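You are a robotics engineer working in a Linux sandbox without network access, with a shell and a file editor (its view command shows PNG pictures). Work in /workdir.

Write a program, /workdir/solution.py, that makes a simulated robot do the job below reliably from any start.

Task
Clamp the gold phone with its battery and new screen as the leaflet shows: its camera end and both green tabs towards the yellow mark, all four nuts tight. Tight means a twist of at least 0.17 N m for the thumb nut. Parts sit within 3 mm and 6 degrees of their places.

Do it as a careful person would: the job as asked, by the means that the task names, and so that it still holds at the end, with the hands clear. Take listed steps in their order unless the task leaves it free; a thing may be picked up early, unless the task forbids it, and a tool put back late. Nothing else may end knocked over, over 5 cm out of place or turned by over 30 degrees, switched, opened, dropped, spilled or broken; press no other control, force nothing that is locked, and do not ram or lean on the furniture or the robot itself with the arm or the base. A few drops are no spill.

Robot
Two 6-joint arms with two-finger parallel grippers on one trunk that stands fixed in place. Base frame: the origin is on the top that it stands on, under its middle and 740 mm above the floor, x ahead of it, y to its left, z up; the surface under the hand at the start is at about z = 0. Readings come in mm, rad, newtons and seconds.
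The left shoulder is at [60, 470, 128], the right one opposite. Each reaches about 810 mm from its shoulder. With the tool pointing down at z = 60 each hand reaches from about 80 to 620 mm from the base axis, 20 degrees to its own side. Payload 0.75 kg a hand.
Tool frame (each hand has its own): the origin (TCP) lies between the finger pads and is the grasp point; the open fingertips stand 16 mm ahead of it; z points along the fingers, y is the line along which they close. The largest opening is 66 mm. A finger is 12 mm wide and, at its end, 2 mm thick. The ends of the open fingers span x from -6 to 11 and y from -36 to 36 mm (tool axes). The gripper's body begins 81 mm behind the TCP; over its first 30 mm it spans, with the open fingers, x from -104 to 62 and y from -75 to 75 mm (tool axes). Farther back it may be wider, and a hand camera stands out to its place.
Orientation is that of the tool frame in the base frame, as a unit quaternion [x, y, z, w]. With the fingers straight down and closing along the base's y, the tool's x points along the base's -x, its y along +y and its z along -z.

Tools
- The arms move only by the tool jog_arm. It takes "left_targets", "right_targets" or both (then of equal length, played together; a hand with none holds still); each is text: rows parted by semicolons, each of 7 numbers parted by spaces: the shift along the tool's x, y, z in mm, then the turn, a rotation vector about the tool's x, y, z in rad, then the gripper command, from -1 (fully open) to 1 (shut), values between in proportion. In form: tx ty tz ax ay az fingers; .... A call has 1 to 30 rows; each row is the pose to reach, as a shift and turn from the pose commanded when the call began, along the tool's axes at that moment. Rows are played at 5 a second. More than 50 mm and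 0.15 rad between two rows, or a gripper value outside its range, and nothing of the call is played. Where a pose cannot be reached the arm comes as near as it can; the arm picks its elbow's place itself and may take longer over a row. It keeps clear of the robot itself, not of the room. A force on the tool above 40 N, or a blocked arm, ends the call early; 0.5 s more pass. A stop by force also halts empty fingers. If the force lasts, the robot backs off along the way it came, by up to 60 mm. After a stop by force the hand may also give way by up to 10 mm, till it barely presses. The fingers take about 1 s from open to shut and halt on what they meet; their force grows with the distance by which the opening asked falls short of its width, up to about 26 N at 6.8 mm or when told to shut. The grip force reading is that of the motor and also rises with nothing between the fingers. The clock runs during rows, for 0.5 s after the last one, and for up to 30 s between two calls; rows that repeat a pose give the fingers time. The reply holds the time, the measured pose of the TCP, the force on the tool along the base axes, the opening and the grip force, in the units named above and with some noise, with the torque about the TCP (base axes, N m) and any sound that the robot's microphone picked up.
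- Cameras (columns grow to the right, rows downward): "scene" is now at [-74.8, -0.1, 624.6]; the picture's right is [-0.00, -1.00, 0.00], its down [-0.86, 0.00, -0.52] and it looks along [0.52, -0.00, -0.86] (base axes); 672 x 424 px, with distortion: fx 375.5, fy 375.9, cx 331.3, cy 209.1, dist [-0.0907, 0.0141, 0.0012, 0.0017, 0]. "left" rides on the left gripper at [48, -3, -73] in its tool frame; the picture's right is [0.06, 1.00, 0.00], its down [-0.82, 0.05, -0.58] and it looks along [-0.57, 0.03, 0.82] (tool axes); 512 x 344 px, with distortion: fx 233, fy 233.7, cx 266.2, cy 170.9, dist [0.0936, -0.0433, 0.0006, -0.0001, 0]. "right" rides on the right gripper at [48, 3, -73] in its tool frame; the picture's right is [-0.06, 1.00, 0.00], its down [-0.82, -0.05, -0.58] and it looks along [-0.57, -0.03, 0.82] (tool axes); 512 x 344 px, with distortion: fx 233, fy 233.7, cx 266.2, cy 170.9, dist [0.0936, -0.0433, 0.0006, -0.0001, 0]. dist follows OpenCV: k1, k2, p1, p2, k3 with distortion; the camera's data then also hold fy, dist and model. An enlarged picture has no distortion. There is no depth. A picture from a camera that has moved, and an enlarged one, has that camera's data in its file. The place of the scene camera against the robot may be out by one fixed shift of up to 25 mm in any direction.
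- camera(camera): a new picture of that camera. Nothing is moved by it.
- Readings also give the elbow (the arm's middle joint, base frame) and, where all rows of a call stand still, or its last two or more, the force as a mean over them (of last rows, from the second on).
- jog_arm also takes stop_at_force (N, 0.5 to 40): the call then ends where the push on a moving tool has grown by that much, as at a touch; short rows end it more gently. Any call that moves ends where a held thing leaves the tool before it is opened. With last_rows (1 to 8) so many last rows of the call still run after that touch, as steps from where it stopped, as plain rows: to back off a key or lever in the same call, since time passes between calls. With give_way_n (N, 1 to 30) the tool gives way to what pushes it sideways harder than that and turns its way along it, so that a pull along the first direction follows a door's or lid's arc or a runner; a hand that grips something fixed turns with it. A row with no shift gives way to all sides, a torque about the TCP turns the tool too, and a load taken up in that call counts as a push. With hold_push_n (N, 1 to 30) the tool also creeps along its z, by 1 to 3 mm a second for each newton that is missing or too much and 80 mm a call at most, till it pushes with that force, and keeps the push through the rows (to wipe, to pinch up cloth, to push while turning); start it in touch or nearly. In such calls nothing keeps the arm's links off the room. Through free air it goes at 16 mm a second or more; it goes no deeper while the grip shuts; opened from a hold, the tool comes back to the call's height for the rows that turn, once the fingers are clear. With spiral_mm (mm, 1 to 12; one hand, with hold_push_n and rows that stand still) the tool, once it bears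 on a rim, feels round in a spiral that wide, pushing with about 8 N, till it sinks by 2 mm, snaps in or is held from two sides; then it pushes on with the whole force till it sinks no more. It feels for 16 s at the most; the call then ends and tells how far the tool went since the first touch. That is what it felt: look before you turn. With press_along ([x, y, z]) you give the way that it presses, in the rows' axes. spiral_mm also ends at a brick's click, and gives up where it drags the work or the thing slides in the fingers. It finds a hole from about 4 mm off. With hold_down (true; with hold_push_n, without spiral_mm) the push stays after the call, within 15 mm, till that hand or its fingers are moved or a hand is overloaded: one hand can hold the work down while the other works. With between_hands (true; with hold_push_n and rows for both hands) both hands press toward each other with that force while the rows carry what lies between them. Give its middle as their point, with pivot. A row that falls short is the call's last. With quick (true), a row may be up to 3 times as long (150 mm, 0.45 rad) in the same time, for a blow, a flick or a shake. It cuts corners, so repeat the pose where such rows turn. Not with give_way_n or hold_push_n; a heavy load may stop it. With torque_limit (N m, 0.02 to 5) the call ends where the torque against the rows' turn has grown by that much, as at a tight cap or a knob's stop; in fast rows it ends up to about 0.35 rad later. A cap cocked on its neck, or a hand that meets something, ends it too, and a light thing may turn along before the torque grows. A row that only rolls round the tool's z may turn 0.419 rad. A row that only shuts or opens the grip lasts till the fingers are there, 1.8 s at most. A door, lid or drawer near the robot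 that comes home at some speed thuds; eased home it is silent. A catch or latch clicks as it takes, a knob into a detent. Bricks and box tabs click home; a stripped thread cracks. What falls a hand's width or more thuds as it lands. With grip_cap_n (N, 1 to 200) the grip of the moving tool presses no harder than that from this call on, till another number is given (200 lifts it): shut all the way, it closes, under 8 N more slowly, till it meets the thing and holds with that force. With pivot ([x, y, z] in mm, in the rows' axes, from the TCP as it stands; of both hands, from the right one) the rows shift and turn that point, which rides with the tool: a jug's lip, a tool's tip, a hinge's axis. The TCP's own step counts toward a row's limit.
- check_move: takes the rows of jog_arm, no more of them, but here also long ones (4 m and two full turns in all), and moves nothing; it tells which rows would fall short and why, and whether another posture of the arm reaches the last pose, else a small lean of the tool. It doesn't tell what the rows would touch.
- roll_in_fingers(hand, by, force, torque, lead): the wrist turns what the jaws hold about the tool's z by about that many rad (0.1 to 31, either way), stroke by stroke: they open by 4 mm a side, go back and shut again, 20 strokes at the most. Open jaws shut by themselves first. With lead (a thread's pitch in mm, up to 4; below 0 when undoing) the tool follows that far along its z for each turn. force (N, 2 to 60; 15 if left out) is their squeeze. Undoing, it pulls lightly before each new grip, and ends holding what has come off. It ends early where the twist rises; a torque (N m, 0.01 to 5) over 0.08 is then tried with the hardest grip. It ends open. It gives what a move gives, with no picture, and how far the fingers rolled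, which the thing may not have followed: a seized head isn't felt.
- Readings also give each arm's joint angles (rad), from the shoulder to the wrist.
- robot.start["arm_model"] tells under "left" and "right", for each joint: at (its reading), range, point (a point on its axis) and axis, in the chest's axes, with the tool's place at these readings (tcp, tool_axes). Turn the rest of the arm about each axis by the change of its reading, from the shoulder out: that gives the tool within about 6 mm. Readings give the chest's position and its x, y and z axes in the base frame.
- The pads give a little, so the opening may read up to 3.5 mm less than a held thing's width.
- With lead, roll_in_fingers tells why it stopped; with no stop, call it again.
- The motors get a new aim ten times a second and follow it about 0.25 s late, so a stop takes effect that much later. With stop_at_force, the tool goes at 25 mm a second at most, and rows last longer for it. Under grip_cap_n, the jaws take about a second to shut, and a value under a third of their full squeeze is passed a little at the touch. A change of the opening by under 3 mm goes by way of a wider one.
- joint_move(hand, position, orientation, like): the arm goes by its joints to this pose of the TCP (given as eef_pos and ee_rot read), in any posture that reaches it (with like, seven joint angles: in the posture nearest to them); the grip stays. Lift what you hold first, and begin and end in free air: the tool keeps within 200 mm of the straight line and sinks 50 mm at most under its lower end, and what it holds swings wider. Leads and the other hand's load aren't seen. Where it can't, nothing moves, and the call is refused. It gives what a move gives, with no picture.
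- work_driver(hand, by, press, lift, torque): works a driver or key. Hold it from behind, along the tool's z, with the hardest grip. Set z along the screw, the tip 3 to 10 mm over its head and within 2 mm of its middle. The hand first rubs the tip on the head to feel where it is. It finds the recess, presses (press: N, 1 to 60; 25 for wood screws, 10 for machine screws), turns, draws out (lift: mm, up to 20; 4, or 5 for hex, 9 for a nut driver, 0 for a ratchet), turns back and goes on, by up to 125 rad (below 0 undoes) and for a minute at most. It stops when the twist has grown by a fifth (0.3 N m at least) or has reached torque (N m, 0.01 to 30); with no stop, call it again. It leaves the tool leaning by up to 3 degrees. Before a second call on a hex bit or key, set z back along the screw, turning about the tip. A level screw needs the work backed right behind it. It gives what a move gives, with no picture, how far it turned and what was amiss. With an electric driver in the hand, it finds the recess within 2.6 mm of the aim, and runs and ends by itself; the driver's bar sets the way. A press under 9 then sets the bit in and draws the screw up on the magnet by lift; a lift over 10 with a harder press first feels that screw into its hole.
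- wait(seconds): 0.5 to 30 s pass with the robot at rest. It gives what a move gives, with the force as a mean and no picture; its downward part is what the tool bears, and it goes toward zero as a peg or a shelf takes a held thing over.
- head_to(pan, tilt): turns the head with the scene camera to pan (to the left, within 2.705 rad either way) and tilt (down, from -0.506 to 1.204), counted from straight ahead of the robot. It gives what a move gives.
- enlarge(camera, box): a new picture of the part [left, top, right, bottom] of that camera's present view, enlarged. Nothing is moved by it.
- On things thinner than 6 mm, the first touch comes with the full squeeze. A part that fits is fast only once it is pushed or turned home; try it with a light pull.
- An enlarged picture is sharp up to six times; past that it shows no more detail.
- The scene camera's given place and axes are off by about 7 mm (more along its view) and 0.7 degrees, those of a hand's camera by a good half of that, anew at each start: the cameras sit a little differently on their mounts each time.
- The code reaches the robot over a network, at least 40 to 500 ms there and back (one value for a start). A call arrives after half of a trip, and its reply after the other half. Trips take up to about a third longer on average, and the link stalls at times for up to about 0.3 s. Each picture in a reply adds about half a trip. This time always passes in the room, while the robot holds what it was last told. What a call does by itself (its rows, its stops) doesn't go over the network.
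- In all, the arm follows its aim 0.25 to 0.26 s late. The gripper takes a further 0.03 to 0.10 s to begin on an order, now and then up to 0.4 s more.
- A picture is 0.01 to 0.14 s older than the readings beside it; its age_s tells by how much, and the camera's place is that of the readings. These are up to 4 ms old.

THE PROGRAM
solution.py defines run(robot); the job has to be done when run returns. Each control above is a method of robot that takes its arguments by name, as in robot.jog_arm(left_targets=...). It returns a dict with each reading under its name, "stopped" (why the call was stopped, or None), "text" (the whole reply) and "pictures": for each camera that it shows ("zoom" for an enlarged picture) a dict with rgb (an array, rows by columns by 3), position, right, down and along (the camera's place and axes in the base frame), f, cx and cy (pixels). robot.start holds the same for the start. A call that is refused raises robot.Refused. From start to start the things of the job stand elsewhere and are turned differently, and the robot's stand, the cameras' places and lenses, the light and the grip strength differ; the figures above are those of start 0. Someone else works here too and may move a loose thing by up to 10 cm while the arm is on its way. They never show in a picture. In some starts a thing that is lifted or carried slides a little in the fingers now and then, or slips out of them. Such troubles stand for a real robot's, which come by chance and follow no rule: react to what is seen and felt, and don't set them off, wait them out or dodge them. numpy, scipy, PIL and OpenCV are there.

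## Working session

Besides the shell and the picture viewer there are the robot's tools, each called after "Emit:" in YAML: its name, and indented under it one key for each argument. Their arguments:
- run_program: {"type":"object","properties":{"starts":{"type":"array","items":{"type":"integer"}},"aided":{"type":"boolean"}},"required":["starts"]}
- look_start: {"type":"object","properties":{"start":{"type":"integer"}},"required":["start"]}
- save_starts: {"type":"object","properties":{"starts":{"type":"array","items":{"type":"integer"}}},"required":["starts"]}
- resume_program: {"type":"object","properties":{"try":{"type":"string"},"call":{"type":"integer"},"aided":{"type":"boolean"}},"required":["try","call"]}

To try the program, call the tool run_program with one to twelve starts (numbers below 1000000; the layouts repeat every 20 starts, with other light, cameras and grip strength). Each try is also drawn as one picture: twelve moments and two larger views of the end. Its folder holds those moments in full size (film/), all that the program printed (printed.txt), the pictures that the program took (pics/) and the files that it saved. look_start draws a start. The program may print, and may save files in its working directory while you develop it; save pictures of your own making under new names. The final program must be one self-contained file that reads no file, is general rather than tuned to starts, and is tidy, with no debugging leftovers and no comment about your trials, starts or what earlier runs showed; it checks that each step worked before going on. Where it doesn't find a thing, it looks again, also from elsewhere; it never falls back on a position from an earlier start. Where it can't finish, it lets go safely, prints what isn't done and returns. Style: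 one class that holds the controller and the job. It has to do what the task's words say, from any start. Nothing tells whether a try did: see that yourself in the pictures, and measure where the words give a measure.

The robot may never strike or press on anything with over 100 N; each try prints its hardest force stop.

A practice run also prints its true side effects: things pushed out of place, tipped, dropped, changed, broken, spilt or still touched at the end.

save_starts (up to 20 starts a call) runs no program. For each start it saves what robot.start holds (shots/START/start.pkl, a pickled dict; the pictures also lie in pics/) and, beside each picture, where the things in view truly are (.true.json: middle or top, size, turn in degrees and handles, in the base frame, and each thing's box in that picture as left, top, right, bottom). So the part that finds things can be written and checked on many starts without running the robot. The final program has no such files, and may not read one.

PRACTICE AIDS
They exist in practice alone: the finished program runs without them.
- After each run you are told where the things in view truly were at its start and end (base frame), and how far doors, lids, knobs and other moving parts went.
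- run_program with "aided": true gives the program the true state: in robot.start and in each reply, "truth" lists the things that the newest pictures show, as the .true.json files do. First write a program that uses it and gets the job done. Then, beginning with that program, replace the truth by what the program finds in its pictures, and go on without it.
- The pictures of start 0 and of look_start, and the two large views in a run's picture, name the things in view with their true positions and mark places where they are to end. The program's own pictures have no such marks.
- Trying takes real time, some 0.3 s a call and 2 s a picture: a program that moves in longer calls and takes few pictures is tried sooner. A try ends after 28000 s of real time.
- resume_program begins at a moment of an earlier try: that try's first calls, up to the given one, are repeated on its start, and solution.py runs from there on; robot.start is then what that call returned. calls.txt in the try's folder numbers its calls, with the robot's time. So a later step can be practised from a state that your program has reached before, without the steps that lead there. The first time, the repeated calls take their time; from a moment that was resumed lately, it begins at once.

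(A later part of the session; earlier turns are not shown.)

```bash
cd /workdir && cat src/a_core.py src/b_shapes.py src/c_parts.py
```

```text
"""Assemble the screen clamp round the gold phone, step by step as its leaflet shows.

Lengths are in mm and angles in rad. Poses are 4x4 matrices in the work frame: its origin is on
the table under the middle of the clamp, y points to the yellow mark and z up. Things are located
by fitting their edges to pictures; the same fits on the clamp calibrate the arms.
"""
from contextlib import suppress
from functools import lru_cache, partial
from itertools import product
from types import SimpleNamespace as Record

import cv2
import numpy as np
from scipy.optimize import least_squares
from scipy.spatial import ConvexHull
from scipy.spatial.transform import Rotation

# ---------------------------------------------------------------- poses

DEG = np.pi / 180
UP = np.array([0.0, 0.0, 1.0])


def rot_x(a):
    c, s = np.cos(a), np.sin(a)
    return np.array([[1, 0, 0], [0, c, -s], [0, s, c]])


def rot_y(a):
    c, s = np.cos(a), np.sin(a)
    return np.array([[c, 0, s], [0, 1, 0], [-s, 0, c]])


def rot_z(a):
    c, s = np.cos(a), np.sin(a)
    return np.array([[c, -s, 0], [s, c, 0], [0, 0, 1]])


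def rot(vector):
    return Rotation.from_rotvec(vector).as_matrix()


def rotvec(matrix):
    return Rotation.from_matrix(matrix).as_rotvec()


def pose(place=(0, 0, 0), turn=np.eye(3)):
    result = np.eye(4)
    result[:3, :3], result[:3, 3] = turn, place
    return result


def inverse(T):
    return pose(-T[:3, :3].T @ T[:3, 3], T[:3, :3].T)


def apply(T, points):
    return np.asarray(points, float) @ T[:3, :3].T + T[:3, 3]


def twist(x):
    return pose(x[:3], rot(x[3:]))


def untwist(T):
    return np.r_[T[:3, 3], rotvec(T[:3, :3])]


def deviation(T, other, axes=np.eye(3)):
    """The shift and turn from one pose to the other, along and about these axes."""
    return np.r_[(other[:3, 3] - T[:3, 3]) @ axes, rotvec(other[:3, :3] @ T[:3, :3].T) @ axes]


def displaced(T, change, axes=np.eye(3)):
    return pose(T[:3, 3] + axes @ change[:3], rot(axes @ change[3:]) @ T[:3, :3])


def raised(T, height):
    return pose((0, 0, height)) @ T


def flattened(T):
    return pose(T[:3, 3] * (1, 1, 0), rot_z(np.arctan2(T[1, 0], T[0, 0])))


def unit(vector):
    return vector / (np.linalg.norm(vector, axis=-1, keepdims=True) + 1e-12)


def angle_between(a, b):
    return np.arccos(np.clip(unit(a) @ unit(b), -1, 1))


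def swing(a, b):
    """The smallest rotation that takes direction a to direction b."""
    return rot(unit(np.cross(a, b)) * angle_between(a, b))


def pointing_down(yaw=0.0, lean=0.0):
    """A tool orientation, leaning about the line along which the fingers close."""
    return rot_z(yaw) @ rot_y(lean + np.pi)


def turns(count):
    return [rot_z(2 * np.pi * k / count) for k in range(count)]


# ---------------------------------------------------------------- the arms

HANDS = ("left", "right")
SIDE = {"left": -1, "right": 1}
SHOULDER = {"left": np.array([60.0, 470.0, 128.0]), "right": np.array([60.0, -470.0, 128.0])}
UPPER_ARM, FOREARM, HAND_LENGTH = np.array([59.55, 0.0, 300.0]), 300.0, 199.8
ELBOW_STRAIGHT = np.arctan2(UPPER_ARM[0], UPPER_ARM[2])
JOINT_LOW = np.array([-2.9, -1.7, ELBOW_STRAIGHT + 0.13, -2.0, 0.25, -2.9])
JOINT_HIGH = np.array([2.9, 1.15, 2.95, 2.0, 2.12, 2.9])
TIP, MAX_GAP = 16.0, 66.0
CAMERA_MOUNT = {"left": pose((47.7, -2.9, -73.0), rot((-0.4905, -0.4615, 1.4596))),
                "right": pose((47.7, 2.8, -73.8), rot((-0.4692, -0.4980, 1.5743)))}


def forward(hand, q):
    """The tool's pose in the base frame at these joint angles."""
    s = SIDE[hand]
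    upper = rot_z(s * q[0]) @ rot_y(q[1])
    fore = upper @ rot_y(q[2])
    tool = fore @ rot_z(s * q[3]) @ rot_y(q[4]) @ rot_z(s * q[5])
    return pose(SHOULDER[hand] + upper @ UPPER_ARM + fore[:, 2] * FOREARM + tool[:, 2] * HAND_LENGTH, tool)


def solve_joints(hand, T):
    """Joint angles with the elbow up for a tool pose in the base frame; None if out of reach."""
    s = SIDE[hand]
    wrist = T[:3, 3] - T[:3, 2] * HAND_LENGTH - SHOULDER[hand]
    upper = np.linalg.norm(UPPER_ARM)
    cosine = (wrist @ wrist - upper ** 2 - FOREARM ** 2) / (2 * upper * FOREARM)
    if abs(cosine) > 1:
        return None
    bend, heading = np.arccos(cosine), np.arctan2(wrist[1], wrist[0])
    shoulder = (np.arctan2(np.hypot(*wrist[:2]), wrist[2]) - ELBOW_STRAIGHT
                - np.arctan2(FOREARM * np.sin(bend), upper + FOREARM * cosine))
    elbow = bend + ELBOW_STRAIGHT
    M = (rot_z(heading) @ rot_y(shoulder + elbow)).T @ T[:3, :3]
    return np.array([s * heading, shoulder, elbow, s * np.arctan2(M[1, 2], M[0, 2]),
                     np.arccos(np.clip(M[2, 2], -1, 1)), s * np.arctan2(M[2, 1], -M[2, 0])])


def within_reach(hand, T, reach=598.0):
    """The pose, drawn level towards the shoulder as far as it takes to reach it."""
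    wrist = T[:3, 3] - T[:3, 2] * HAND_LENGTH - SHOULDER[hand]
    excess = np.hypot(*wrist[:2]) - np.sqrt(max(reach ** 2 - wrist[2] ** 2, 0))
    return pose(-max(excess, 0) * unit(wrist * (1, 1, 0))) @ T


def sag_and_play(q):
    """How far each joint sags under the arm's weight, and how far it trails a command that moves."""
    pitch = q[1] + q[2]
    elbow = 3.67 * np.sin(pitch) + 0.8 * (np.sin(pitch) * np.cos(q[4]) + np.cos(pitch) * np.sin(q[4]) * np.cos(q[3]))
    shoulder = elbow + 6.78 * np.sin(q[1] + ELBOW_STRAIGHT)
    return (np.array([0, 2.55 * shoulder, 2.8 * elbow, 0, 0, 0]) * 1e-3,
            np.array([6, 3 + 1.3 * abs(shoulder), 9.5, 4, 3, 7]) * 1e-3)


# ---------------------------------------------------------------- shapes
# An edge sample is a row: point, tangent, the normals of its two faces (the second one points
# out of the outline) and its polarity (1: brighter inside the outline, -1: darker, 0: either).
# A solid is convex: rows of face normal and offset, negative inside.

def rectangle(a, b, radius=0.0, centre=(0, 0)):
    steps = np.linspace(0, 1, 4) if radius else [0]
    return np.array([(sx * (a - radius) + radius * np.cos((k + t) * np.pi / 2),
                      sy * (b - radius) + radius * np.sin((k + t) * np.pi / 2))
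                     for k, (sx, sy) in enumerate(((1, 1), (-1, 1), (-1, -1), (1, -1)))
                     for t in steps]) + centre


def circle(radius, centre=(0, 0), count=24):
    t = np.arange(count) * 2 * np.pi / count
    return radius / np.cos(np.pi / count) * np.c_[np.cos(t), np.sin(t)] + centre


def line(a, b, face, outward, step, polarity=0):
    a, b = np.array(a, float), np.array(b, float)
    count = max(1, round(np.linalg.norm(b - a) / step))
    return [[*(a + (b - a) * (i + 0.5) / count), *unit(b - a), *face, *outward, polarity]
            for i in range(count)]


def rim(outline, z, up, step=np.inf, polarity=0, flat=False):
    """Edge samples round a level outline: a face's border or, if flat, a pattern on a face."""
    rows = []
    for a, b in zip(outline, np.roll(outline, -1, 0)):
        outward = unit(np.array([b[1] - a[1], a[0] - b[0], 0.0])) * (0.05 if flat else 1)
        rows += line((*a, z), (*b, z), (0, 0, up), outward, step, polarity)
    return rows


def uprights(outline, z0, z1, step):
    rows = []
    for before, corner, after in zip(np.roll(outline, 1, 0), outline, np.roll(outline, -1, 0)):
        faces = [unit(np.array([d[1], -d[0], 0.0])) for d in (corner - before, after - corner)]
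        rows += line((*corner, z0), (*corner, z1), *faces, step)
    return rows


def prism(outline, z0, z1):
    return np.array([(*p, z) for p in outline for z in (z0, z1)])


def post(radius, z0, z1, centre=(0, 0)):
    return prism(circle(radius * 0.97, centre, 10), z0, z1)


def block(xs, ys, zs):
    return np.array(list(product(xs, ys, zs)), float)


def wire_frame(corners, step):
    """Points along the edges of a convex hull."""
    hull = ConvexHull(corners)
    points = [corners]
    for i, k in product(range(len(hull.simplices)), range(3)):
        other = hull.neighbors[i, k]
        if other > i and hull.equations[i, :3] @ hull.equations[other, :3] < 0.999:
            a, b = corners[np.delete(hull.simplices[i], k)]
            points.append(np.linspace(a, b, int(np.linalg.norm(b - a) / step) + 2)[1:-1])
    return np.vstack(points)


def make_shape(lumps, edges=(), tubes=(), spots=(), step=6, **more):
    """lumps: the corners of its convex pieces; tubes: its round walls; spots: marks that tell its
    sides apart, each a point, a plain point on the same face, the face's way up and a colour."""
    points = np.vstack([wire_frame(lump, step) for lump in lumps])
    return Record(solids=[np.unique(ConvexHull(lump).equations.round(5), axis=0) for lump in lumps],
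                  points=points, middle=(points.min(0) + points.max(0)) / 2,
                  edges=np.array(edges).reshape(-1, 13), tubes=tubes, spots=spots, **more)


def body(shape, T=np.eye(4)):
    """A shape's room when it stands at this pose."""
    points = apply(T, shape.points)
    normals = [solid[:, :3] @ T[:3, :3].T for solid in shape.solids]
    return Record(points=points, low=points.min(0), high=points.max(0),
                  solids=[np.c_[n, solid[:, 3] - n @ T[:3, 3]] for n, solid in zip(normals, shape.solids)])


def clearance(moving, others, enough):
    """The least distance between one body and the others, as far as it is less than enough."""
    least = enough
    for other in others:
        if (moving.low < other.high + least).all() and (other.low < moving.high + least).all():
            for a, b in ((moving, other), (other, moving)):
                near = a.points[((a.points > b.low - enough) & (a.points < b.high + enough)).all(1)]
                for solid in b.solids if len(near) else ():
                    least = min(least, (near @ solid[:, :3].T + solid[:, 3]).max(1).min())
    return least


def passage(points, ways, solid, grow=0.0):
    """Where the lines from the points along the ways enter and leave a solid, in lengths of the way."""
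    rate = ways @ solid[:, :3].T + 1e-9
    t = (grow - points @ solid[:, :3].T - solid[:, 3]) / rate
    return np.where(rate < 0, t, -np.inf).max(1), np.where(rate > 0, t, np.inf).min(1)


def height_above(points, bodies):
    """How far the points can sink together before one of them meets the table or a body."""
    least = points[:, 2].min()
    for other in bodies:
        if (points.min(0) < other.high)[:2].all() and (other.low < points.max(0))[:2].all():
            for solid in other.solids:
                enter, leave = passage(points, -UP, solid, -0.5)
                least = min(least, enter[enter < leave].min(initial=np.inf) - 0.5)
    return least


def finger_corner(gap, side, front, outer, height):
    return np.array([8.2 + 0.22 * height if front else -2 - 0.36 * height,
                     side * (gap / 2 + (1.75 + 0.38 * height if outer else 0.2 + 0.1 * height)), TIP - height])


@lru_cache(None)
def fingers(gap):
    lumps, edges = [], []
    for side in (1, -1):
        corner = partial(finger_corner, gap, side)
        lumps.append(np.array([corner(*which) for which in product((0, 1), (0, 1), (0, 68))]))
        root = ((20, 52), (27, 58.5), (29, 65), (22, 97), (-28, 97), (-28, 66), (-22, 52))
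        lumps.append(np.array([(x, side * (gap / 2 + y), TIP - h) for x, h in root for y in (4, 2 + 0.39 * h)]))
        edges += line(corner(1, 1, 1), corner(1, 1, 22), (1, 0, 0), (0, side, 0.38), 1, -1)
        edges += line(corner(0, 0, 1), corner(0, 0, 22), (0, -side, 0), (-1, 0, 0.36), 1, -1)
        edges += line(corner(0, 0, 0), corner(1, 0, 0), (0, -side, 0), UP, 1, -1)
    return make_shape(lumps, edges, step=4)


PALM = make_shape([block((-30, 36), (-75, 75), (-111, -72)), block((-38, 38), (-42, 42), (-230, -111)),
                   block((-106, -38), (-24, 24), (-125, -82)), block((30, 66), (-16, 16), (-100, -61))], step=12)

DARK, GREEN, YELLOW = (-0.58, -0.58, -0.58), (-0.7, 1.0, -0.3), (0.5, 0.5, -1.0)
TABLE_BLUE = (-0.27, 0.21, -0.19)
QUARTERS = ((-1, -1), (1, -1), (1, 1), (-1, 1))
RISER, PLATE_TOP, PIN_TOP, COLLAR_TOP, STUD_TOP = 8.0, 20.0, 31.9, 52.6, 82.7
STUDS = [(52.0 * u, 30.0 * v) for u, v in QUARTERS]


def clamp_shape():
    outline = rectangle(75, 100, 8)
    lumps, tubes = [prism(outline, 8, PLATE_TOP - 0.4)], []
    edges = rim(outline, 18.8, 1, 4, -1) + rim(outline, 9.1, -1, 4, -1)
    edges += rim(rectangle(14.2, 6.2, 0, (0, 89)), PLATE_TOP, 1, 2, 1, True)
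    for stud, (u, v) in zip(STUDS, QUARTERS):
        lumps += [post(7, PLATE_TOP, COLLAR_TOP, stud), post(3, COLLAR_TOP, STUD_TOP - 0.5, stud)]
        tubes += [(*stud, 7, PLATE_TOP, COLLAR_TOP), (*stud, 3, COLLAR_TOP, STUD_TOP - 1)]
        edges += rim(circle(7, stud, 14), COLLAR_TOP, 1) + rim(circle(2, stud, 8), STUD_TOP, 1)
        for pin in ((34.9 * u, 54.4 * v), (21.4 * u, 67.9 * v)):
            lumps.append(post(2.4, PLATE_TOP, PIN_TOP - 0.5, pin))
            edges += rim(circle(1.6, pin, 8), PIN_TOP, 1, polarity=1)
    return make_shape(lumps, edges, tubes, [((0, 89, PLATE_TOP), (0, -89, PLATE_TOP), 1, YELLOW)])


CLAMP = clamp_shape()
BOARD = make_shape([prism(rectangle(144.6, 413.5), 0, 8)], rim(rectangle(144.6, 413.5), 8, 1, 10, 1), step=10)
LEAFLET_SHEET = rectangle(210.4, 150.5, 0, (0, 150.5))
LEAFLET = make_shape([prism(LEAFLET_SHEET, -6, 0)], rim(LEAFLET_SHEET, 0, 1, 8), step=15)
TRUNK = [make_shape([post(62, 0, 20), np.vstack([post(45, 20, 60), post(25, 330, 340, (-50, 0))])], step=20)] + [
    make_shape([post(115, 0, 25, SHOULDER[hand][:2]), post(70, 25, 190, SHOULDER[hand][:2])], step=20)
    for hand in HANDS]



# ---------------------------------------------------------------- the parts
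# A part's frame has its origin under its middle, with z up as it sits in the clamp.

HALF_TURN, FLIP = rot_z(np.pi), rot_y(np.pi)
EITHER_WAY = [np.eye(3), HALF_TURN, FLIP, FLIP @ HALF_TURN]
PAD = np.array([3.0, 0.0, TIP])
ANY_LEAN = (0, 15, 30, 45, 60, 75, 90, 135)
BAY = -12.0


def grips(width, middle, extent, tips, leans=ANY_LEAN[:7], turn=np.eye(3), cost=0.0, pad=PAD):
    """Ways to take a part across its y axis (after the turn). The pads meet a face with this middle and
    extent; tips: how far above the face's lower edge the fingertips end, the best first."""
    result = []
    for lean, side, (rank, tip) in product(sorted({*leans, *(-lean for lean in leans)}), (0, np.pi), enumerate(tips)):
        tool = rot_y(lean * DEG) @ pointing_down(side)
        place = middle + tool[:, 2] * (abs(tool[:, 2]) @ extent - tip)
        result.append(Record(pose=pose(turn=turn) @ pose(place, tool) @ pose(-np.array(pad)), width=width,
                             cost=cost + 0.5 * rank))
    return result


def make_kind(lumps, edges, tubes=(), spots=(), spins=(np.eye(3),), stances=(np.eye(3),), twin=HALF_TURN,
              patch=None, riser=0.0, **more):
    """spins: the turns that leave it the same; twin: one that nearly does; stances: the ways it can stand;
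    colour: that of a patch of this half size, as colour_features gives it; force: how hard to grip it;
    riser: the height of the block that it is likely to lie on."""
    shape = make_shape(lumps, edges, tubes, spots, stances=stances, riser=riser, **more)
    shape.twin, *shape.spins = (pose(shape.middle, turn) @ pose(-shape.middle) for turn in (twin, *spins))
    shape.radius = np.linalg.norm(shape.points - shape.middle, axis=1).max()
    shape.patch, shape.round = np.array(patch or np.ptp(shape.points, axis=0)[:2] / 2), len(spins) > 4
    return shape


def corner_stop():
    def outline(leg):
        return np.array([(0.1, 0.1), (24.9, 0.1), (24.9, leg), (leg, leg), (leg, 24.9), (0.1, 24.9)]) - 12.5

    holes = ((6.8, -6.8), (-6.8, 6.8))
    edges = rim(outline(9.15), 28, 1, 1.5) + rim(outline(11), 0, -1, 1.5) + uprights(outline(11), 0, 24.2, 1.5)
    edges += line((12.5, -1.5, 24.2), (-1.5, -1.5, 24.2), (0, 1, 0), (0, 0.85, 0.5), 1.5)
    edges += line((-1.5, 12.5, 24.2), (-1.5, -1.5, 24.2), (1, 0, 0), (0.85, 0, 0.5), 1.5)
    edges += [row for hole in holes for row in rim(circle(2.7, hole, 10), 0, -1, polarity=-1, flat=True)]
    leg = np.vstack([block((-12.5, 12.5), (-12.5, -1.5), (0, 24.2)), block((-12.5, 12.5), (-12.5, -3.5), [28])])
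    return make_kind([leg, leg[:, [1, 0, 2]]], edges, spots=[((*hole, 0), (-7, -7, 0), -1, DARK) for hole in holes],
                     stances=[np.eye(3), rot_x(90 * DEG), rot_y(-90 * DEG), FLIP], colour=(0, 0, 0.35), force=20,
                     twin=rot(unit(np.array([1, 1, 0])) * np.pi),
                     grips=grips(25, (-7, 0, 14), (5.5, 0, 14), (7, 11, 14), ANY_LEAN)
                     + grips(25, (-7, 0, 14), (5.5, 0, 14), (7, 11, 14), ANY_LEAN, rot_z(90 * DEG)))


def slab(half, height, corner, tips, details=(), lumps=(), **more):
    outline = rectangle(half[0] - 0.1, half[1] - 0.25, corner)
    edges = rim(outline, height - 0.5, 1, 3) + rim(outline, 0.5, -1, 3) + list(details)
    extent, more["grips"] = (0, 0, height / 2), more.get("grips", [])
    for share, cost in ((0, 0), (-0.3, 2.5), (0.3, 2.5), (-0.65, 5), (0.65, 5)):
        more["grips"] += grips(2 * half[0], (share * half[1], 0, height / 2), extent, tips, ANY_LEAN[:3],
                               rot_z(90 * DEG), cost, (0.5, 0, TIP))
    return make_kind(lumps or [prism(outline, 0, height)], edges, **more)


def pattern(outline, z, polarity=0):
    return rim(outline, z, 1, 3, polarity, True)


def phone():
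    marks = pattern(rectangle(23.5, 37.45, 0, (0, BAY)), 8) + pattern(rectangle(25.9, 15.4, 0, (0, 43.4)), 8, -1)
    lumps = [block((-28.9, 28.9), ys, (0, top)) for ys, top in (((-61.7, 61.7), 3), ((-61.7, BAY - 37.5), 8),
                                                                ((BAY + 37.5, 61.7), 8))]
    lumps += [block((23.5 * side, 28.9 * side), (-61.7, 61.7), (0, 8)) for side in (1, -1)]
    return slab((29, 62), 8, 3, (1.5, 4), marks, lumps, colour=(0.17, -0.35, -0.2), force=20, riser=RISER,
                spots=[((x, y, 8), (x, -55, 8), 1, GREEN) for x in (-23.5, 23.5) for y in (31, 44)])


def cross_bar():
    holes = [row for y in (52, -52) for z, up in ((10, 1), (0, -1))
             for row in rim(circle(3.6, (0, y), 12), z, up, flat=True)]
    along = [grip for x in (-40, -18, 0, 18, 40)
             for grip in grips(20, (x, 0, 5), (0, 0, 5), (2, 4), ANY_LEAN[:4], rot_z(90 * DEG), (x / 28) ** 2)]
    return slab((10, 63), 10, 0, (), holes, spins=EITHER_WAY, stances=[np.eye(3), rot_y(90 * DEG)], grips=along,
                colour=(-0.46, 0.52, -0.65), force=20)


def pressure_plate():
    knob = rim(circle(9), 27.5, 1) + pattern(circle(9), 8, -1)
    lumps = [prism(rectangle(28.9, 61.75, 5.5), 0, 8), post(9, 8, 27.5)]
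    by_knob = [grip for turn in turns(12)[:6] for grip in grips(18, (0, 0, 18), (0, 0, 10), (3,), (0, 15), turn)]
    return slab((29, 62), 8, 5.5, (), knob, lumps, tubes=[(0, 0, 9, 8, 27.5)], spins=[np.eye(3), HALF_TURN],
                grips=by_knob, colour=(0, 0, -1.2), patch=(10, 10), force=200)


def ring():
    edges = rim(circle(9, count=36), 9.4, 1) + rim(circle(9, count=36), 0.6, -1)
    edges += rim(circle(3.45, count=16), 9.3, 1, flat=True) + rim(circle(3.45, count=16), 0.7, -1, flat=True)
    return make_kind([post(9, 0, 10)], edges, [(0, 0, 9, 0, 10)], spins=turns(24) + [turn @ FLIP for turn in turns(24)],
                     stances=[np.eye(3), rot_x(90 * DEG)], colour=(0.47, -0.75, -0.3), force=20,
                     grips=grips(18, (0, 0, 5), (0, 0, 5), (1.5, 3.5)))


def thumb_nut():
    edges = rim(circle(12, count=36), 13.7, 1) + rim(circle(12, count=36), 4.7, -1) + rim(circle(6.7), 0.7, -1)
    edges += rim(circle(3.2, count=16), 13.7, 1, flat=True) + rim(circle(4.1, count=16), 0.7, -1, flat=True)
    return make_kind([post(12, 4.7, 14), post(6.7, 0, 4.7)], edges, [(0, 0, 12, 4.7, 13.7)], spins=turns(24),
                     stances=[np.eye(3), rot_x(90 * DEG), FLIP], colour=(0.22, -0.85, -0.5), force=20, twin=FLIP,
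                     grips=grips(24, (0, 0, 9), (0, 0, 5), (0, 3), ANY_LEAN, pad=(0.5, 0, TIP)))


KINDS = {
    "corner stop": corner_stop(),
    "silicone mat": slab((29, 62), 5, 5.8, (-1, 1.2), spins=EITHER_WAY, colour=(0.92, -0.2, -0.47), force=10,
                         riser=RISER),
    "gold phone": phone(),
    "battery": slab((22, 36), 5, 2, (0, 1.2), colour=(-0.28, 0.55, -0.55), force=12, riser=RISER,
                    spots=[((0, 31.5, 5), (0, -33, 5), 1, GREEN)]),
    "new screen": slab((29, 62), 3, 5.8, (-2.5, -0.7, 0.7), pattern(rectangle(24.6, 47, 0, (0, -1.1)), 3, -1),
                       colour=(0, 0, -1.15), patch=(25, 47), force=12, riser=RISER,
                       spots=[((-17.5, 53.5, 3), (17.5, -54, 3), 1, GREEN)]),
    "foam pad": slab((29, 62), 8, 5.8, (1.5, 3.5), spins=EITHER_WAY, colour=(-0.6, -0.42, -0.29), force=6,
                     riser=RISER),
    "pressure plate": pressure_plate(),
    "cross bar": cross_bar(),
    "buffer ring": ring(),
    "thumb nut": thumb_nut(),
}


def make_steps():
    """The leaflet's steps: a part, its seat on the clamp, how far above that it must fit in, how low the
    fingertips can follow it and how far above its seat it comes to rest on a thread."""
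    steps = [("corner stop", pose((27.8 * u, 60.7 * v, PLATE_TOP), turn), PIN_TOP)
             for (u, v), turn in zip(QUARTERS, turns(4))]
    steps += [("silicone mat", pose((0, 0, 20)), 48), ("gold phone", pose((0, 0, 25)), 48),
              ("battery", pose((0, BAY, 28)), 33), ("new screen", pose((0, 0, 33)), 48),
              ("foam pad", pose((0, 0, 36)), 48), ("pressure plate", pose((0, 0, 44)), 48)]
    steps += [("cross bar", pose((0, y, COLLAR_TOP), rot_z(90 * DEG)), STUD_TOP) for y in (-30, 30)]
    steps += [("buffer ring", pose((*stud, COLLAR_TOP + 10)), STUD_TOP) for stud in STUDS]
    steps += [("thumb nut", pose((*STUDS[k], COLLAR_TOP + 20)), STUD_TOP) for k in (0, 2, 1, 3)]
    floors = {"silicone mat": 26, "gold phone": 26, "battery": 33.6, "new screen": 33.6, "foam pad": 36.6}
    return [Record(kind=kind, seat=seat, entry=top - seat[2, 3], floor=floors.get(kind, seat[2, 3] + 0.5),
                   lead_in=6 * (kind == "thumb nut")) for kind, seat, top in steps]


STEPS = make_steps()
STARTED, IN_PLACE, TIGHT = range(3)
TIPS = [np.eye(3)] + [rot(axis * 15 * DEG) for axis in np.vstack([np.eye(3)[:2], -np.eye(3)[:2]])]


def standing(shape, place, turn):
    """The pose of a part, turned this way, that touches the ground with its middle over the place."""
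    T = pose(turn=turn) @ pose(-shape.middle)
    return pose(place - UP * apply(T, shape.points)[:, 2].min()) @ T
```

```bash
cd /workdir && cat src/d_pictures.py
```

```text
# ---------------------------------------------------------------- pictures

def make_view(picture, camera, blockers=()):
    """A picture with the pose of its camera and the bodies that may hide things in it."""
    smooth = cv2.GaussianBlur(picture["rgb"].astype(np.float32), (0, 0), 0.7)
    return Record(rgb=smooth, image=np.sqrt(smooth + 8), camera=camera, blockers=list(blockers), slopes={},
                  size=np.array(smooth.shape[1::-1]), centre=np.array([picture["cx"], picture["cy"]]),
                  focal=np.array([picture["f"], picture.get("fy", picture["f"])]),
                  distortion=np.array(picture.get("dist", np.zeros(5)), float))


def stated_pose(picture):
    axes = np.array([picture["right"], picture["down"], picture["along"]], float).T
    return pose(picture["position"], rot(rotvec(axes)))


def project(view, points):
    """Pixels of points in the work frame; what lies behind the camera goes far outside."""
    local = apply(inverse(view.camera), points)
    depth = np.maximum(local[..., 2], 1.0)
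    x, y = local[..., 0] / depth, local[..., 1] / depth
    k1, k2, p1, p2 = view.distortion[:4]
    r2 = np.minimum(x * x + y * y, 2.2)
    gain = 1 + k1 * r2 + k2 * r2 * r2
    pixels = np.stack([x * gain + 2 * p1 * x * y + p2 * (r2 + 2 * x * x),
                       y * gain + p1 * (r2 + 2 * y * y) + 2 * p2 * x * y], -1) * view.focal + view.centre
    return np.where(local[..., 2:] > 10, pixels, -1e4)


def ray_hit(view, pixel, height):
    """Where the ray of a pixel meets a level plane (lens distortion left out)."""
    ray = view.camera[:3, :3] @ np.r_[(pixel - view.centre) / view.focal, 1]
    return view.camera[:3, 3] + ray * (height - view.camera[2, 3]) / ray[2]


def magnification(view, point):
    """Pixels to a millimetre at this point."""
    return view.focal[0] / max(apply(inverse(view.camera), point)[2], 20)


def inside(view, pixels, border=3):
    return ((pixels > border) & (pixels < view.size - 1 - border)).all(-1)


def sample(image, pixels):
    pixels = pixels.astype(np.float32)
    return cv2.remap(image, pixels[..., 0], pixels[..., 1], cv2.INTER_LINEAR, borderMode=cv2.BORDER_REPLICATE)


def hidden(points, eye, bodies, grow):
    """Which points have one of the bodies, grown by so much, between them and the eye."""
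    result = np.zeros(len(points), bool)
    middle = points.sum(0) / max(len(points), 1)
    way, spread = unit(eye - middle), np.linalg.norm(points - middle, axis=1).max(initial=0)
    for other in bodies:
        offset = (other.low + other.high) / 2 - middle
        apart = np.linalg.norm(offset - way * max(offset @ way, 0)) - np.linalg.norm(other.high - other.low) / 2
        for solid in other.solids if apart < spread + 1 else ():
            enter, leave = passage(points, eye - points, solid, grow)
            result |= np.maximum(enter, 0) < np.minimum(leave, 1)
    return result


def in_sight(view, shape, T, points):
    """Which of these points of a shape the view shows."""
    eye, placed = view.camera[:3, 3], apply(T, points)
    own = Record(solids=shape.solids, low=shape.points.min(0), high=shape.points.max(0))
    return (inside(view, project(view, placed)) & ~hidden(points, apply(inverse(T), eye), [own], -0.5)
            & ~hidden(placed, eye, view.blockers, 0.7))


def visible_edges(view, shape, T):
    """The shape's edge samples that the view shows, with its round walls' outlines added."""
    eye = apply(inverse(T), view.camera[:3, 3])
    edges = shape.edges
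    toward = unit(eye - edges[:, :3])
    facing = np.maximum((toward * edges[:, 6:9]).sum(1), (toward * edges[:, 9:12]).sum(1))
    edges = [edges[facing > 0.1]]
    for x, y, radius, z0, z1 in shape.tubes:
        dx, dy = eye[:2] - (x, y)
        for side in (1, -1) if np.hypot(dx, dy) > 1.5 * radius else ():
            normal = rot_z(np.arctan2(dy, dx) + side * np.arccos(radius / np.hypot(dx, dy)))[:, 0]
            foot = radius * normal + (x, y, 0)
            edges.append(line(foot + UP * (z0 + 1), foot + UP * (z1 - 1), normal, normal, 2))
    edges = np.vstack(edges)
    return edges[in_sight(view, shape, T, edges[:, :3])]


def outline_normals(view, edges, T):
    pixels = project(view, apply(T, edges[:, :3]))
    along = unit(project(view, apply(T, edges[:, :3] + 0.3 * edges[:, 3:6])) - pixels)
    outward = project(view, apply(T, edges[:, :3] + 0.3 * edges[:, 9:12])) - pixels
    normals = np.c_[along[:, 1], -along[:, 0]]
    return pixels, normals * np.where((outward * normals).sum(1) < 0, -1, 1)[:, None]


def edge_strength(change, polarity):
    return np.where(polarity * change.sum(-1) > 0, 0, np.linalg.norm(change, axis=-1))


def match_edges(view, edges, T, reach):
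    """For each sample the nearest clear edge within reach pixels: its place, normal and weight."""
    pixels, normals = outline_normals(view, edges, T)
    steps = np.arange(-reach - 1.5, reach + 1.6, 0.5)
    across = pixels[:, None] + steps[None, :, None] * normals[:, None]
    along = (normals[:, ::-1] * (1, -1))[:, None]
    profile = np.mean([sample(view.image, across + k * along) for k in (-1.5, -0.5, 0.5, 1.5)], axis=0)
    strength, steps = edge_strength(profile[:, 2:] - profile[:, :-2], edges[:, 12:]), steps[1:-1]
    middle = strength[:, 1:-1]
    peaks = (middle >= strength[:, 2:]) & (middle > strength[:, :-2])
    merit = peaks * np.minimum(middle, 1.2) * np.exp(-0.75 * (steps[1:-1] / reach) ** 2)
    best, rows = merit.argmax(1) + 1, np.arange(len(edges))
    a, b, c = (strength[rows, best + k] for k in (-1, 0, 1))
    offset = steps[best] + np.clip(0.25 * (a - c) / np.minimum(a - 2 * b + c, -1e-6), -0.5, 0.5)
    weight = np.clip((b - 0.12) / 0.25, 0, 1) * (merit.max(1) > 0)
    return pixels + offset[:, None] * normals, normals, weight


def spot_evidence(view, shape, T):
    """From 1 if the shape's marks show where this pose has them to -1 if they don't; 0 if unseen."""
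    votes = []
    for mark, plain, up, colour in shape.spots:
        points = np.array([mark, plain], float)
        facing = up * unit(apply(inverse(T), view.camera[:3, 3]) - mark)[2] > 0.2
        if facing and in_sight(view, shape, T, points).all():
            patch = apply(T, points[:, None] + block((-1.2, 0, 1.2), (-1.2, 0, 1.2), [0]))
            marked, unmarked = (sample(view.image, project(view, patch)) @ colour).max(1)
            votes.append(np.clip(marked - unmarked - 1, -1, 1))
    return np.mean(votes or 0)


def fit_shape(views, shape, T, reaches, slack, prior=None, axes=np.eye(3)):
    """Refine a pose on the pictures' edges, sought within these reaches (pixels) in turn. slack:
    how far it may lie from the prior, along and about the axes. The score is the share of edges found."""
    prior = T if prior is None else prior
    stiffness = np.diag(1 / np.square(slack))
    for reach in reaches:
        seen = [(view, visible_edges(view, shape, T)) for view in views]
        seen = [(view, edges) for view, edges in seen if len(edges) >= 12]
        if not seen:
            return Record(pose=T, score=0.0, merit=0.0, count=0.0, information=stiffness)
        matches = [match_edges(view, edges, T, reach) for view, edges in seen]
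        targets, normals, weight = (np.concatenate(column) for column in zip(*matches))
        for _ in range(3):
            trials = [T] + [displaced(T, nudge * 1e-3, axes) for nudge in np.eye(6)]
            pixels = np.hstack([project(view, np.array([apply(trial, edges[:, :3]) for trial in trials]))
                                for view, edges in seen])
            miss = ((targets - pixels[0]) * normals).sum(1)
            jacobian = ((pixels[1:] - pixels[0]) * normals).sum(2).T / 1e-3
            trusted = 0.3 * jacobian.T * weight / (1 + (miss / (0.35 * reach)) ** 2) ** 2
            step = np.linalg.solve(trusted @ jacobian + stiffness,
                                   trusted @ miss + stiffness @ deviation(T, prior, axes))
            T = displaced(T, step, axes)
    found = weight * np.exp(-((miss - jacobian @ step) / (0.5 * reaches[-1])) ** 2)
    return Record(pose=T, score=found.mean(), count=found.sum(), information=trusted @ jacobian,
                  merit=found.mean() + 0.2 * spot_evidence(views[0], shape, T))


def search_shape(view, shape, poses, radius, blur, keep):
    """Slide each trial pose over the picture by up to radius pixels; return the best few."""
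    if blur not in view.slopes:
        soft = cv2.GaussianBlur(view.image, (0, 0), blur) * (blur / 8)
        view.slopes[blur] = [cv2.Sobel(soft, -1, *order) for order in ((1, 0), (0, 1))]
    grid = np.linspace(-radius, radius, 2 * int(radius / blur / 1.2) + 3)
    shifts = np.array([shift for shift in product(grid, grid) if np.hypot(*shift) <= radius * 1.1])
    results = []
    for T in poses:
        edges = visible_edges(view, shape, T)
        if len(edges) < 12:
            continue
        edges = edges[np.linspace(0, len(edges) - 1, min(len(edges), 110)).astype(int)]
        pixels, normals = outline_normals(view, edges, T)
        slid = pixels + shifts[:, None]
        change = sum(sample(slope, slid) * normals[:, [k]] for k, slope in enumerate(view.slopes[blur]))
        merit = (np.tanh(edge_strength(change, edges[:, 12]) / 0.9) * inside(view, slid)).mean(1)
        anchor = apply(T, edges[:, :3].mean(0))
        pixel = project(view, anchor)
        move = ray_hit(view, pixel + shifts[merit.argmax()], anchor[2]) - ray_hit(view, pixel, anchor[2])
        results.append((merit.max(), pose(move) @ T))
    return [T for _, T in sorted(results, key=lambda result: -result[0])[:keep]]


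def polish(view, shape, best, reaches, slack, axes):
    """Fit again from beside, before and behind, since a fit can lock on to a neighbouring edge."""
    size = 7 / magnification(view, apply(best.pose, shape.middle))
    depth = unit(apply(best.pose, shape.middle) - view.camera[:3, 3]) * min(2 * max(slack[:3]), 3 * size)
    nudges = [np.zeros(3), depth, -depth] + [turn[:, 0] * size for turn in turns(4)]
    while best.score < 0.85:
        again = max((fit_shape([view], shape, pose(nudge) @ best.pose, reaches, slack, best.pose, axes)
                     for nudge in nudges), key=lambda fit: fit.merit)
        if again.merit < best.merit + 0.02:
            break
        best = again
    return best


def locate(view, shape, poses, radius, blur, slack, keep=4, axes=np.eye(3)):
    """The best fit that a search from these trial poses leads to."""
    reaches = [reach for reach in (12, 8, 5, 3) if reach <= 3 * blur] + [2, 2]
    best = Record(pose=poses[0], score=0.0, merit=0.0, count=0.0)
    for T in search_shape(view, shape, poses, radius, blur, keep):
        best = max(best, fit_shape([view], shape, T, reaches, slack, axes=axes), key=lambda fit: fit.merit)
    while True:
        again = fit_shape([view], shape, best.pose, reaches[:1] + reaches, slack, axes=axes)
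        if again.merit < best.merit + 0.02:
            return best
        best = again


def refit(view, shape, T, doubt, slack, axes=np.eye(3), either_way=False):
    """Fit a part that may lie so many mm from this pose and, if either_way, may lie the other way round."""
    scale = magnification(view, apply(T, shape.middle))
    reaches = (max(3 * scale // 2, 4), 4, 3, 2, 2)
    axis = axes[:, np.argmax(slack[3:])] * max(slack[3:])
    trials = [displaced(T, np.r_[0, 0, 0, axis * k]) for k in np.linspace(-1.5, 1.5, 7)]
    fit = fit_shape([view], shape, T, reaches, slack, axes=axes)
    found = locate(view, shape, trials, doubt * scale, max(2, scale), slack, axes=axes)
    fit = polish(view, shape, found if found.score > fit.score + 0.04 else fit, reaches[1:], slack, axes)
    if either_way and fit.merit < 0.9:
        twin = refit(view, shape, fit.pose @ shape.twin, 4, slack, axes)
        return twin if twin.merit > fit.merit + (0.04 if shape.round else 0.12) else fit
    return fit


def peaks(response, places, spacing, count):
    """The places of a map's highest values, with the values, at least spacing apart."""
    response, result = response.copy(), []
    for _ in range(count):
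        best = np.unravel_index(response.argmax(), response.shape)
        result.append((places[best], response[best]))
        response[np.linalg.norm(places - places[best], axis=-1) < spacing] = -np.inf
    return result


def colour_features(rgb, grey):
    """Red against green, blue against green and brightness, as logarithms against this grey."""
    red, green, blue = np.moveaxis(np.log((rgb + 10) / (grey + 10)), -1, 0)
    return np.stack([red - green, blue - green, (red + green + blue) / 3], -1)


def likeness(features, colour):
    """From 0 to 1: how much more the pixels look like this colour than like the board, table or clamp."""
    own, *others = (np.square((features - c) / (0.14, 0.16, 0.22)).sum(-1)
                    for c in (colour, (0, 0, 0), TABLE_BLUE, (0, 0.07, -0.56)))
    return (np.exp(-own / 10) * (1 + np.tanh((np.min(others, axis=0) - own) / 2)) / 2).astype(np.float32)


def silhouettes(view, bodies):
    mask = np.zeros(view.rgb.shape[:2], np.uint8)
    for other in bodies:
        pixels = project(view, other.points)
        pixels = pixels[pixels[:, 0] > -1e4]
        if len(pixels):
            cv2.fillConvexPoly(mask, cv2.convexHull(pixels.round().astype(np.int32)), 1)
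    return mask


def colour_share(view, grey, shape, T):
    """How much of a part's patch of colour shows within its outline in the picture."""
    mask = silhouettes(view, [body(shape, T)]) > 0
    share = likeness(colour_features(view.rgb[mask], grey), shape.colour).sum() / max(mask.sum(), 1)
    return share * np.prod(np.ptp(shape.points, axis=0)[:2] / 2 / shape.patch) ** 0.6


def best_patch(seen, half, cell):
    """The cell and heading at which a rectangle of this half size takes in most of a map, and its border least."""
    span = np.arange(-(max(half) + 24) // cell, (max(half) + 24) // cell + 1) * cell
    options = []
    for heading in np.arange(0, np.pi, 10 * DEG) if max(half) > 30 else [0]:
        offset = abs(level_grid(span, span, 0) @ rot_z(heading))[..., :2]
        outside, weight = (offset - half).max(-1), 1 - 0.1 * np.square(offset / half).sum(-1)
        response = cv2.filter2D(seen, -1, np.float32(weight * (outside < 2) - 0.5 * ((outside > 4) & (outside < 13))))
        options.append((response.max(), np.unravel_index(response.argmax(), seen.shape), heading))
    return max(options)[1:]


def level_grid(xs, ys, z):
    return np.stack(np.meshgrid(xs, ys, [z]), -1)[:, :, 0].astype(float)
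```

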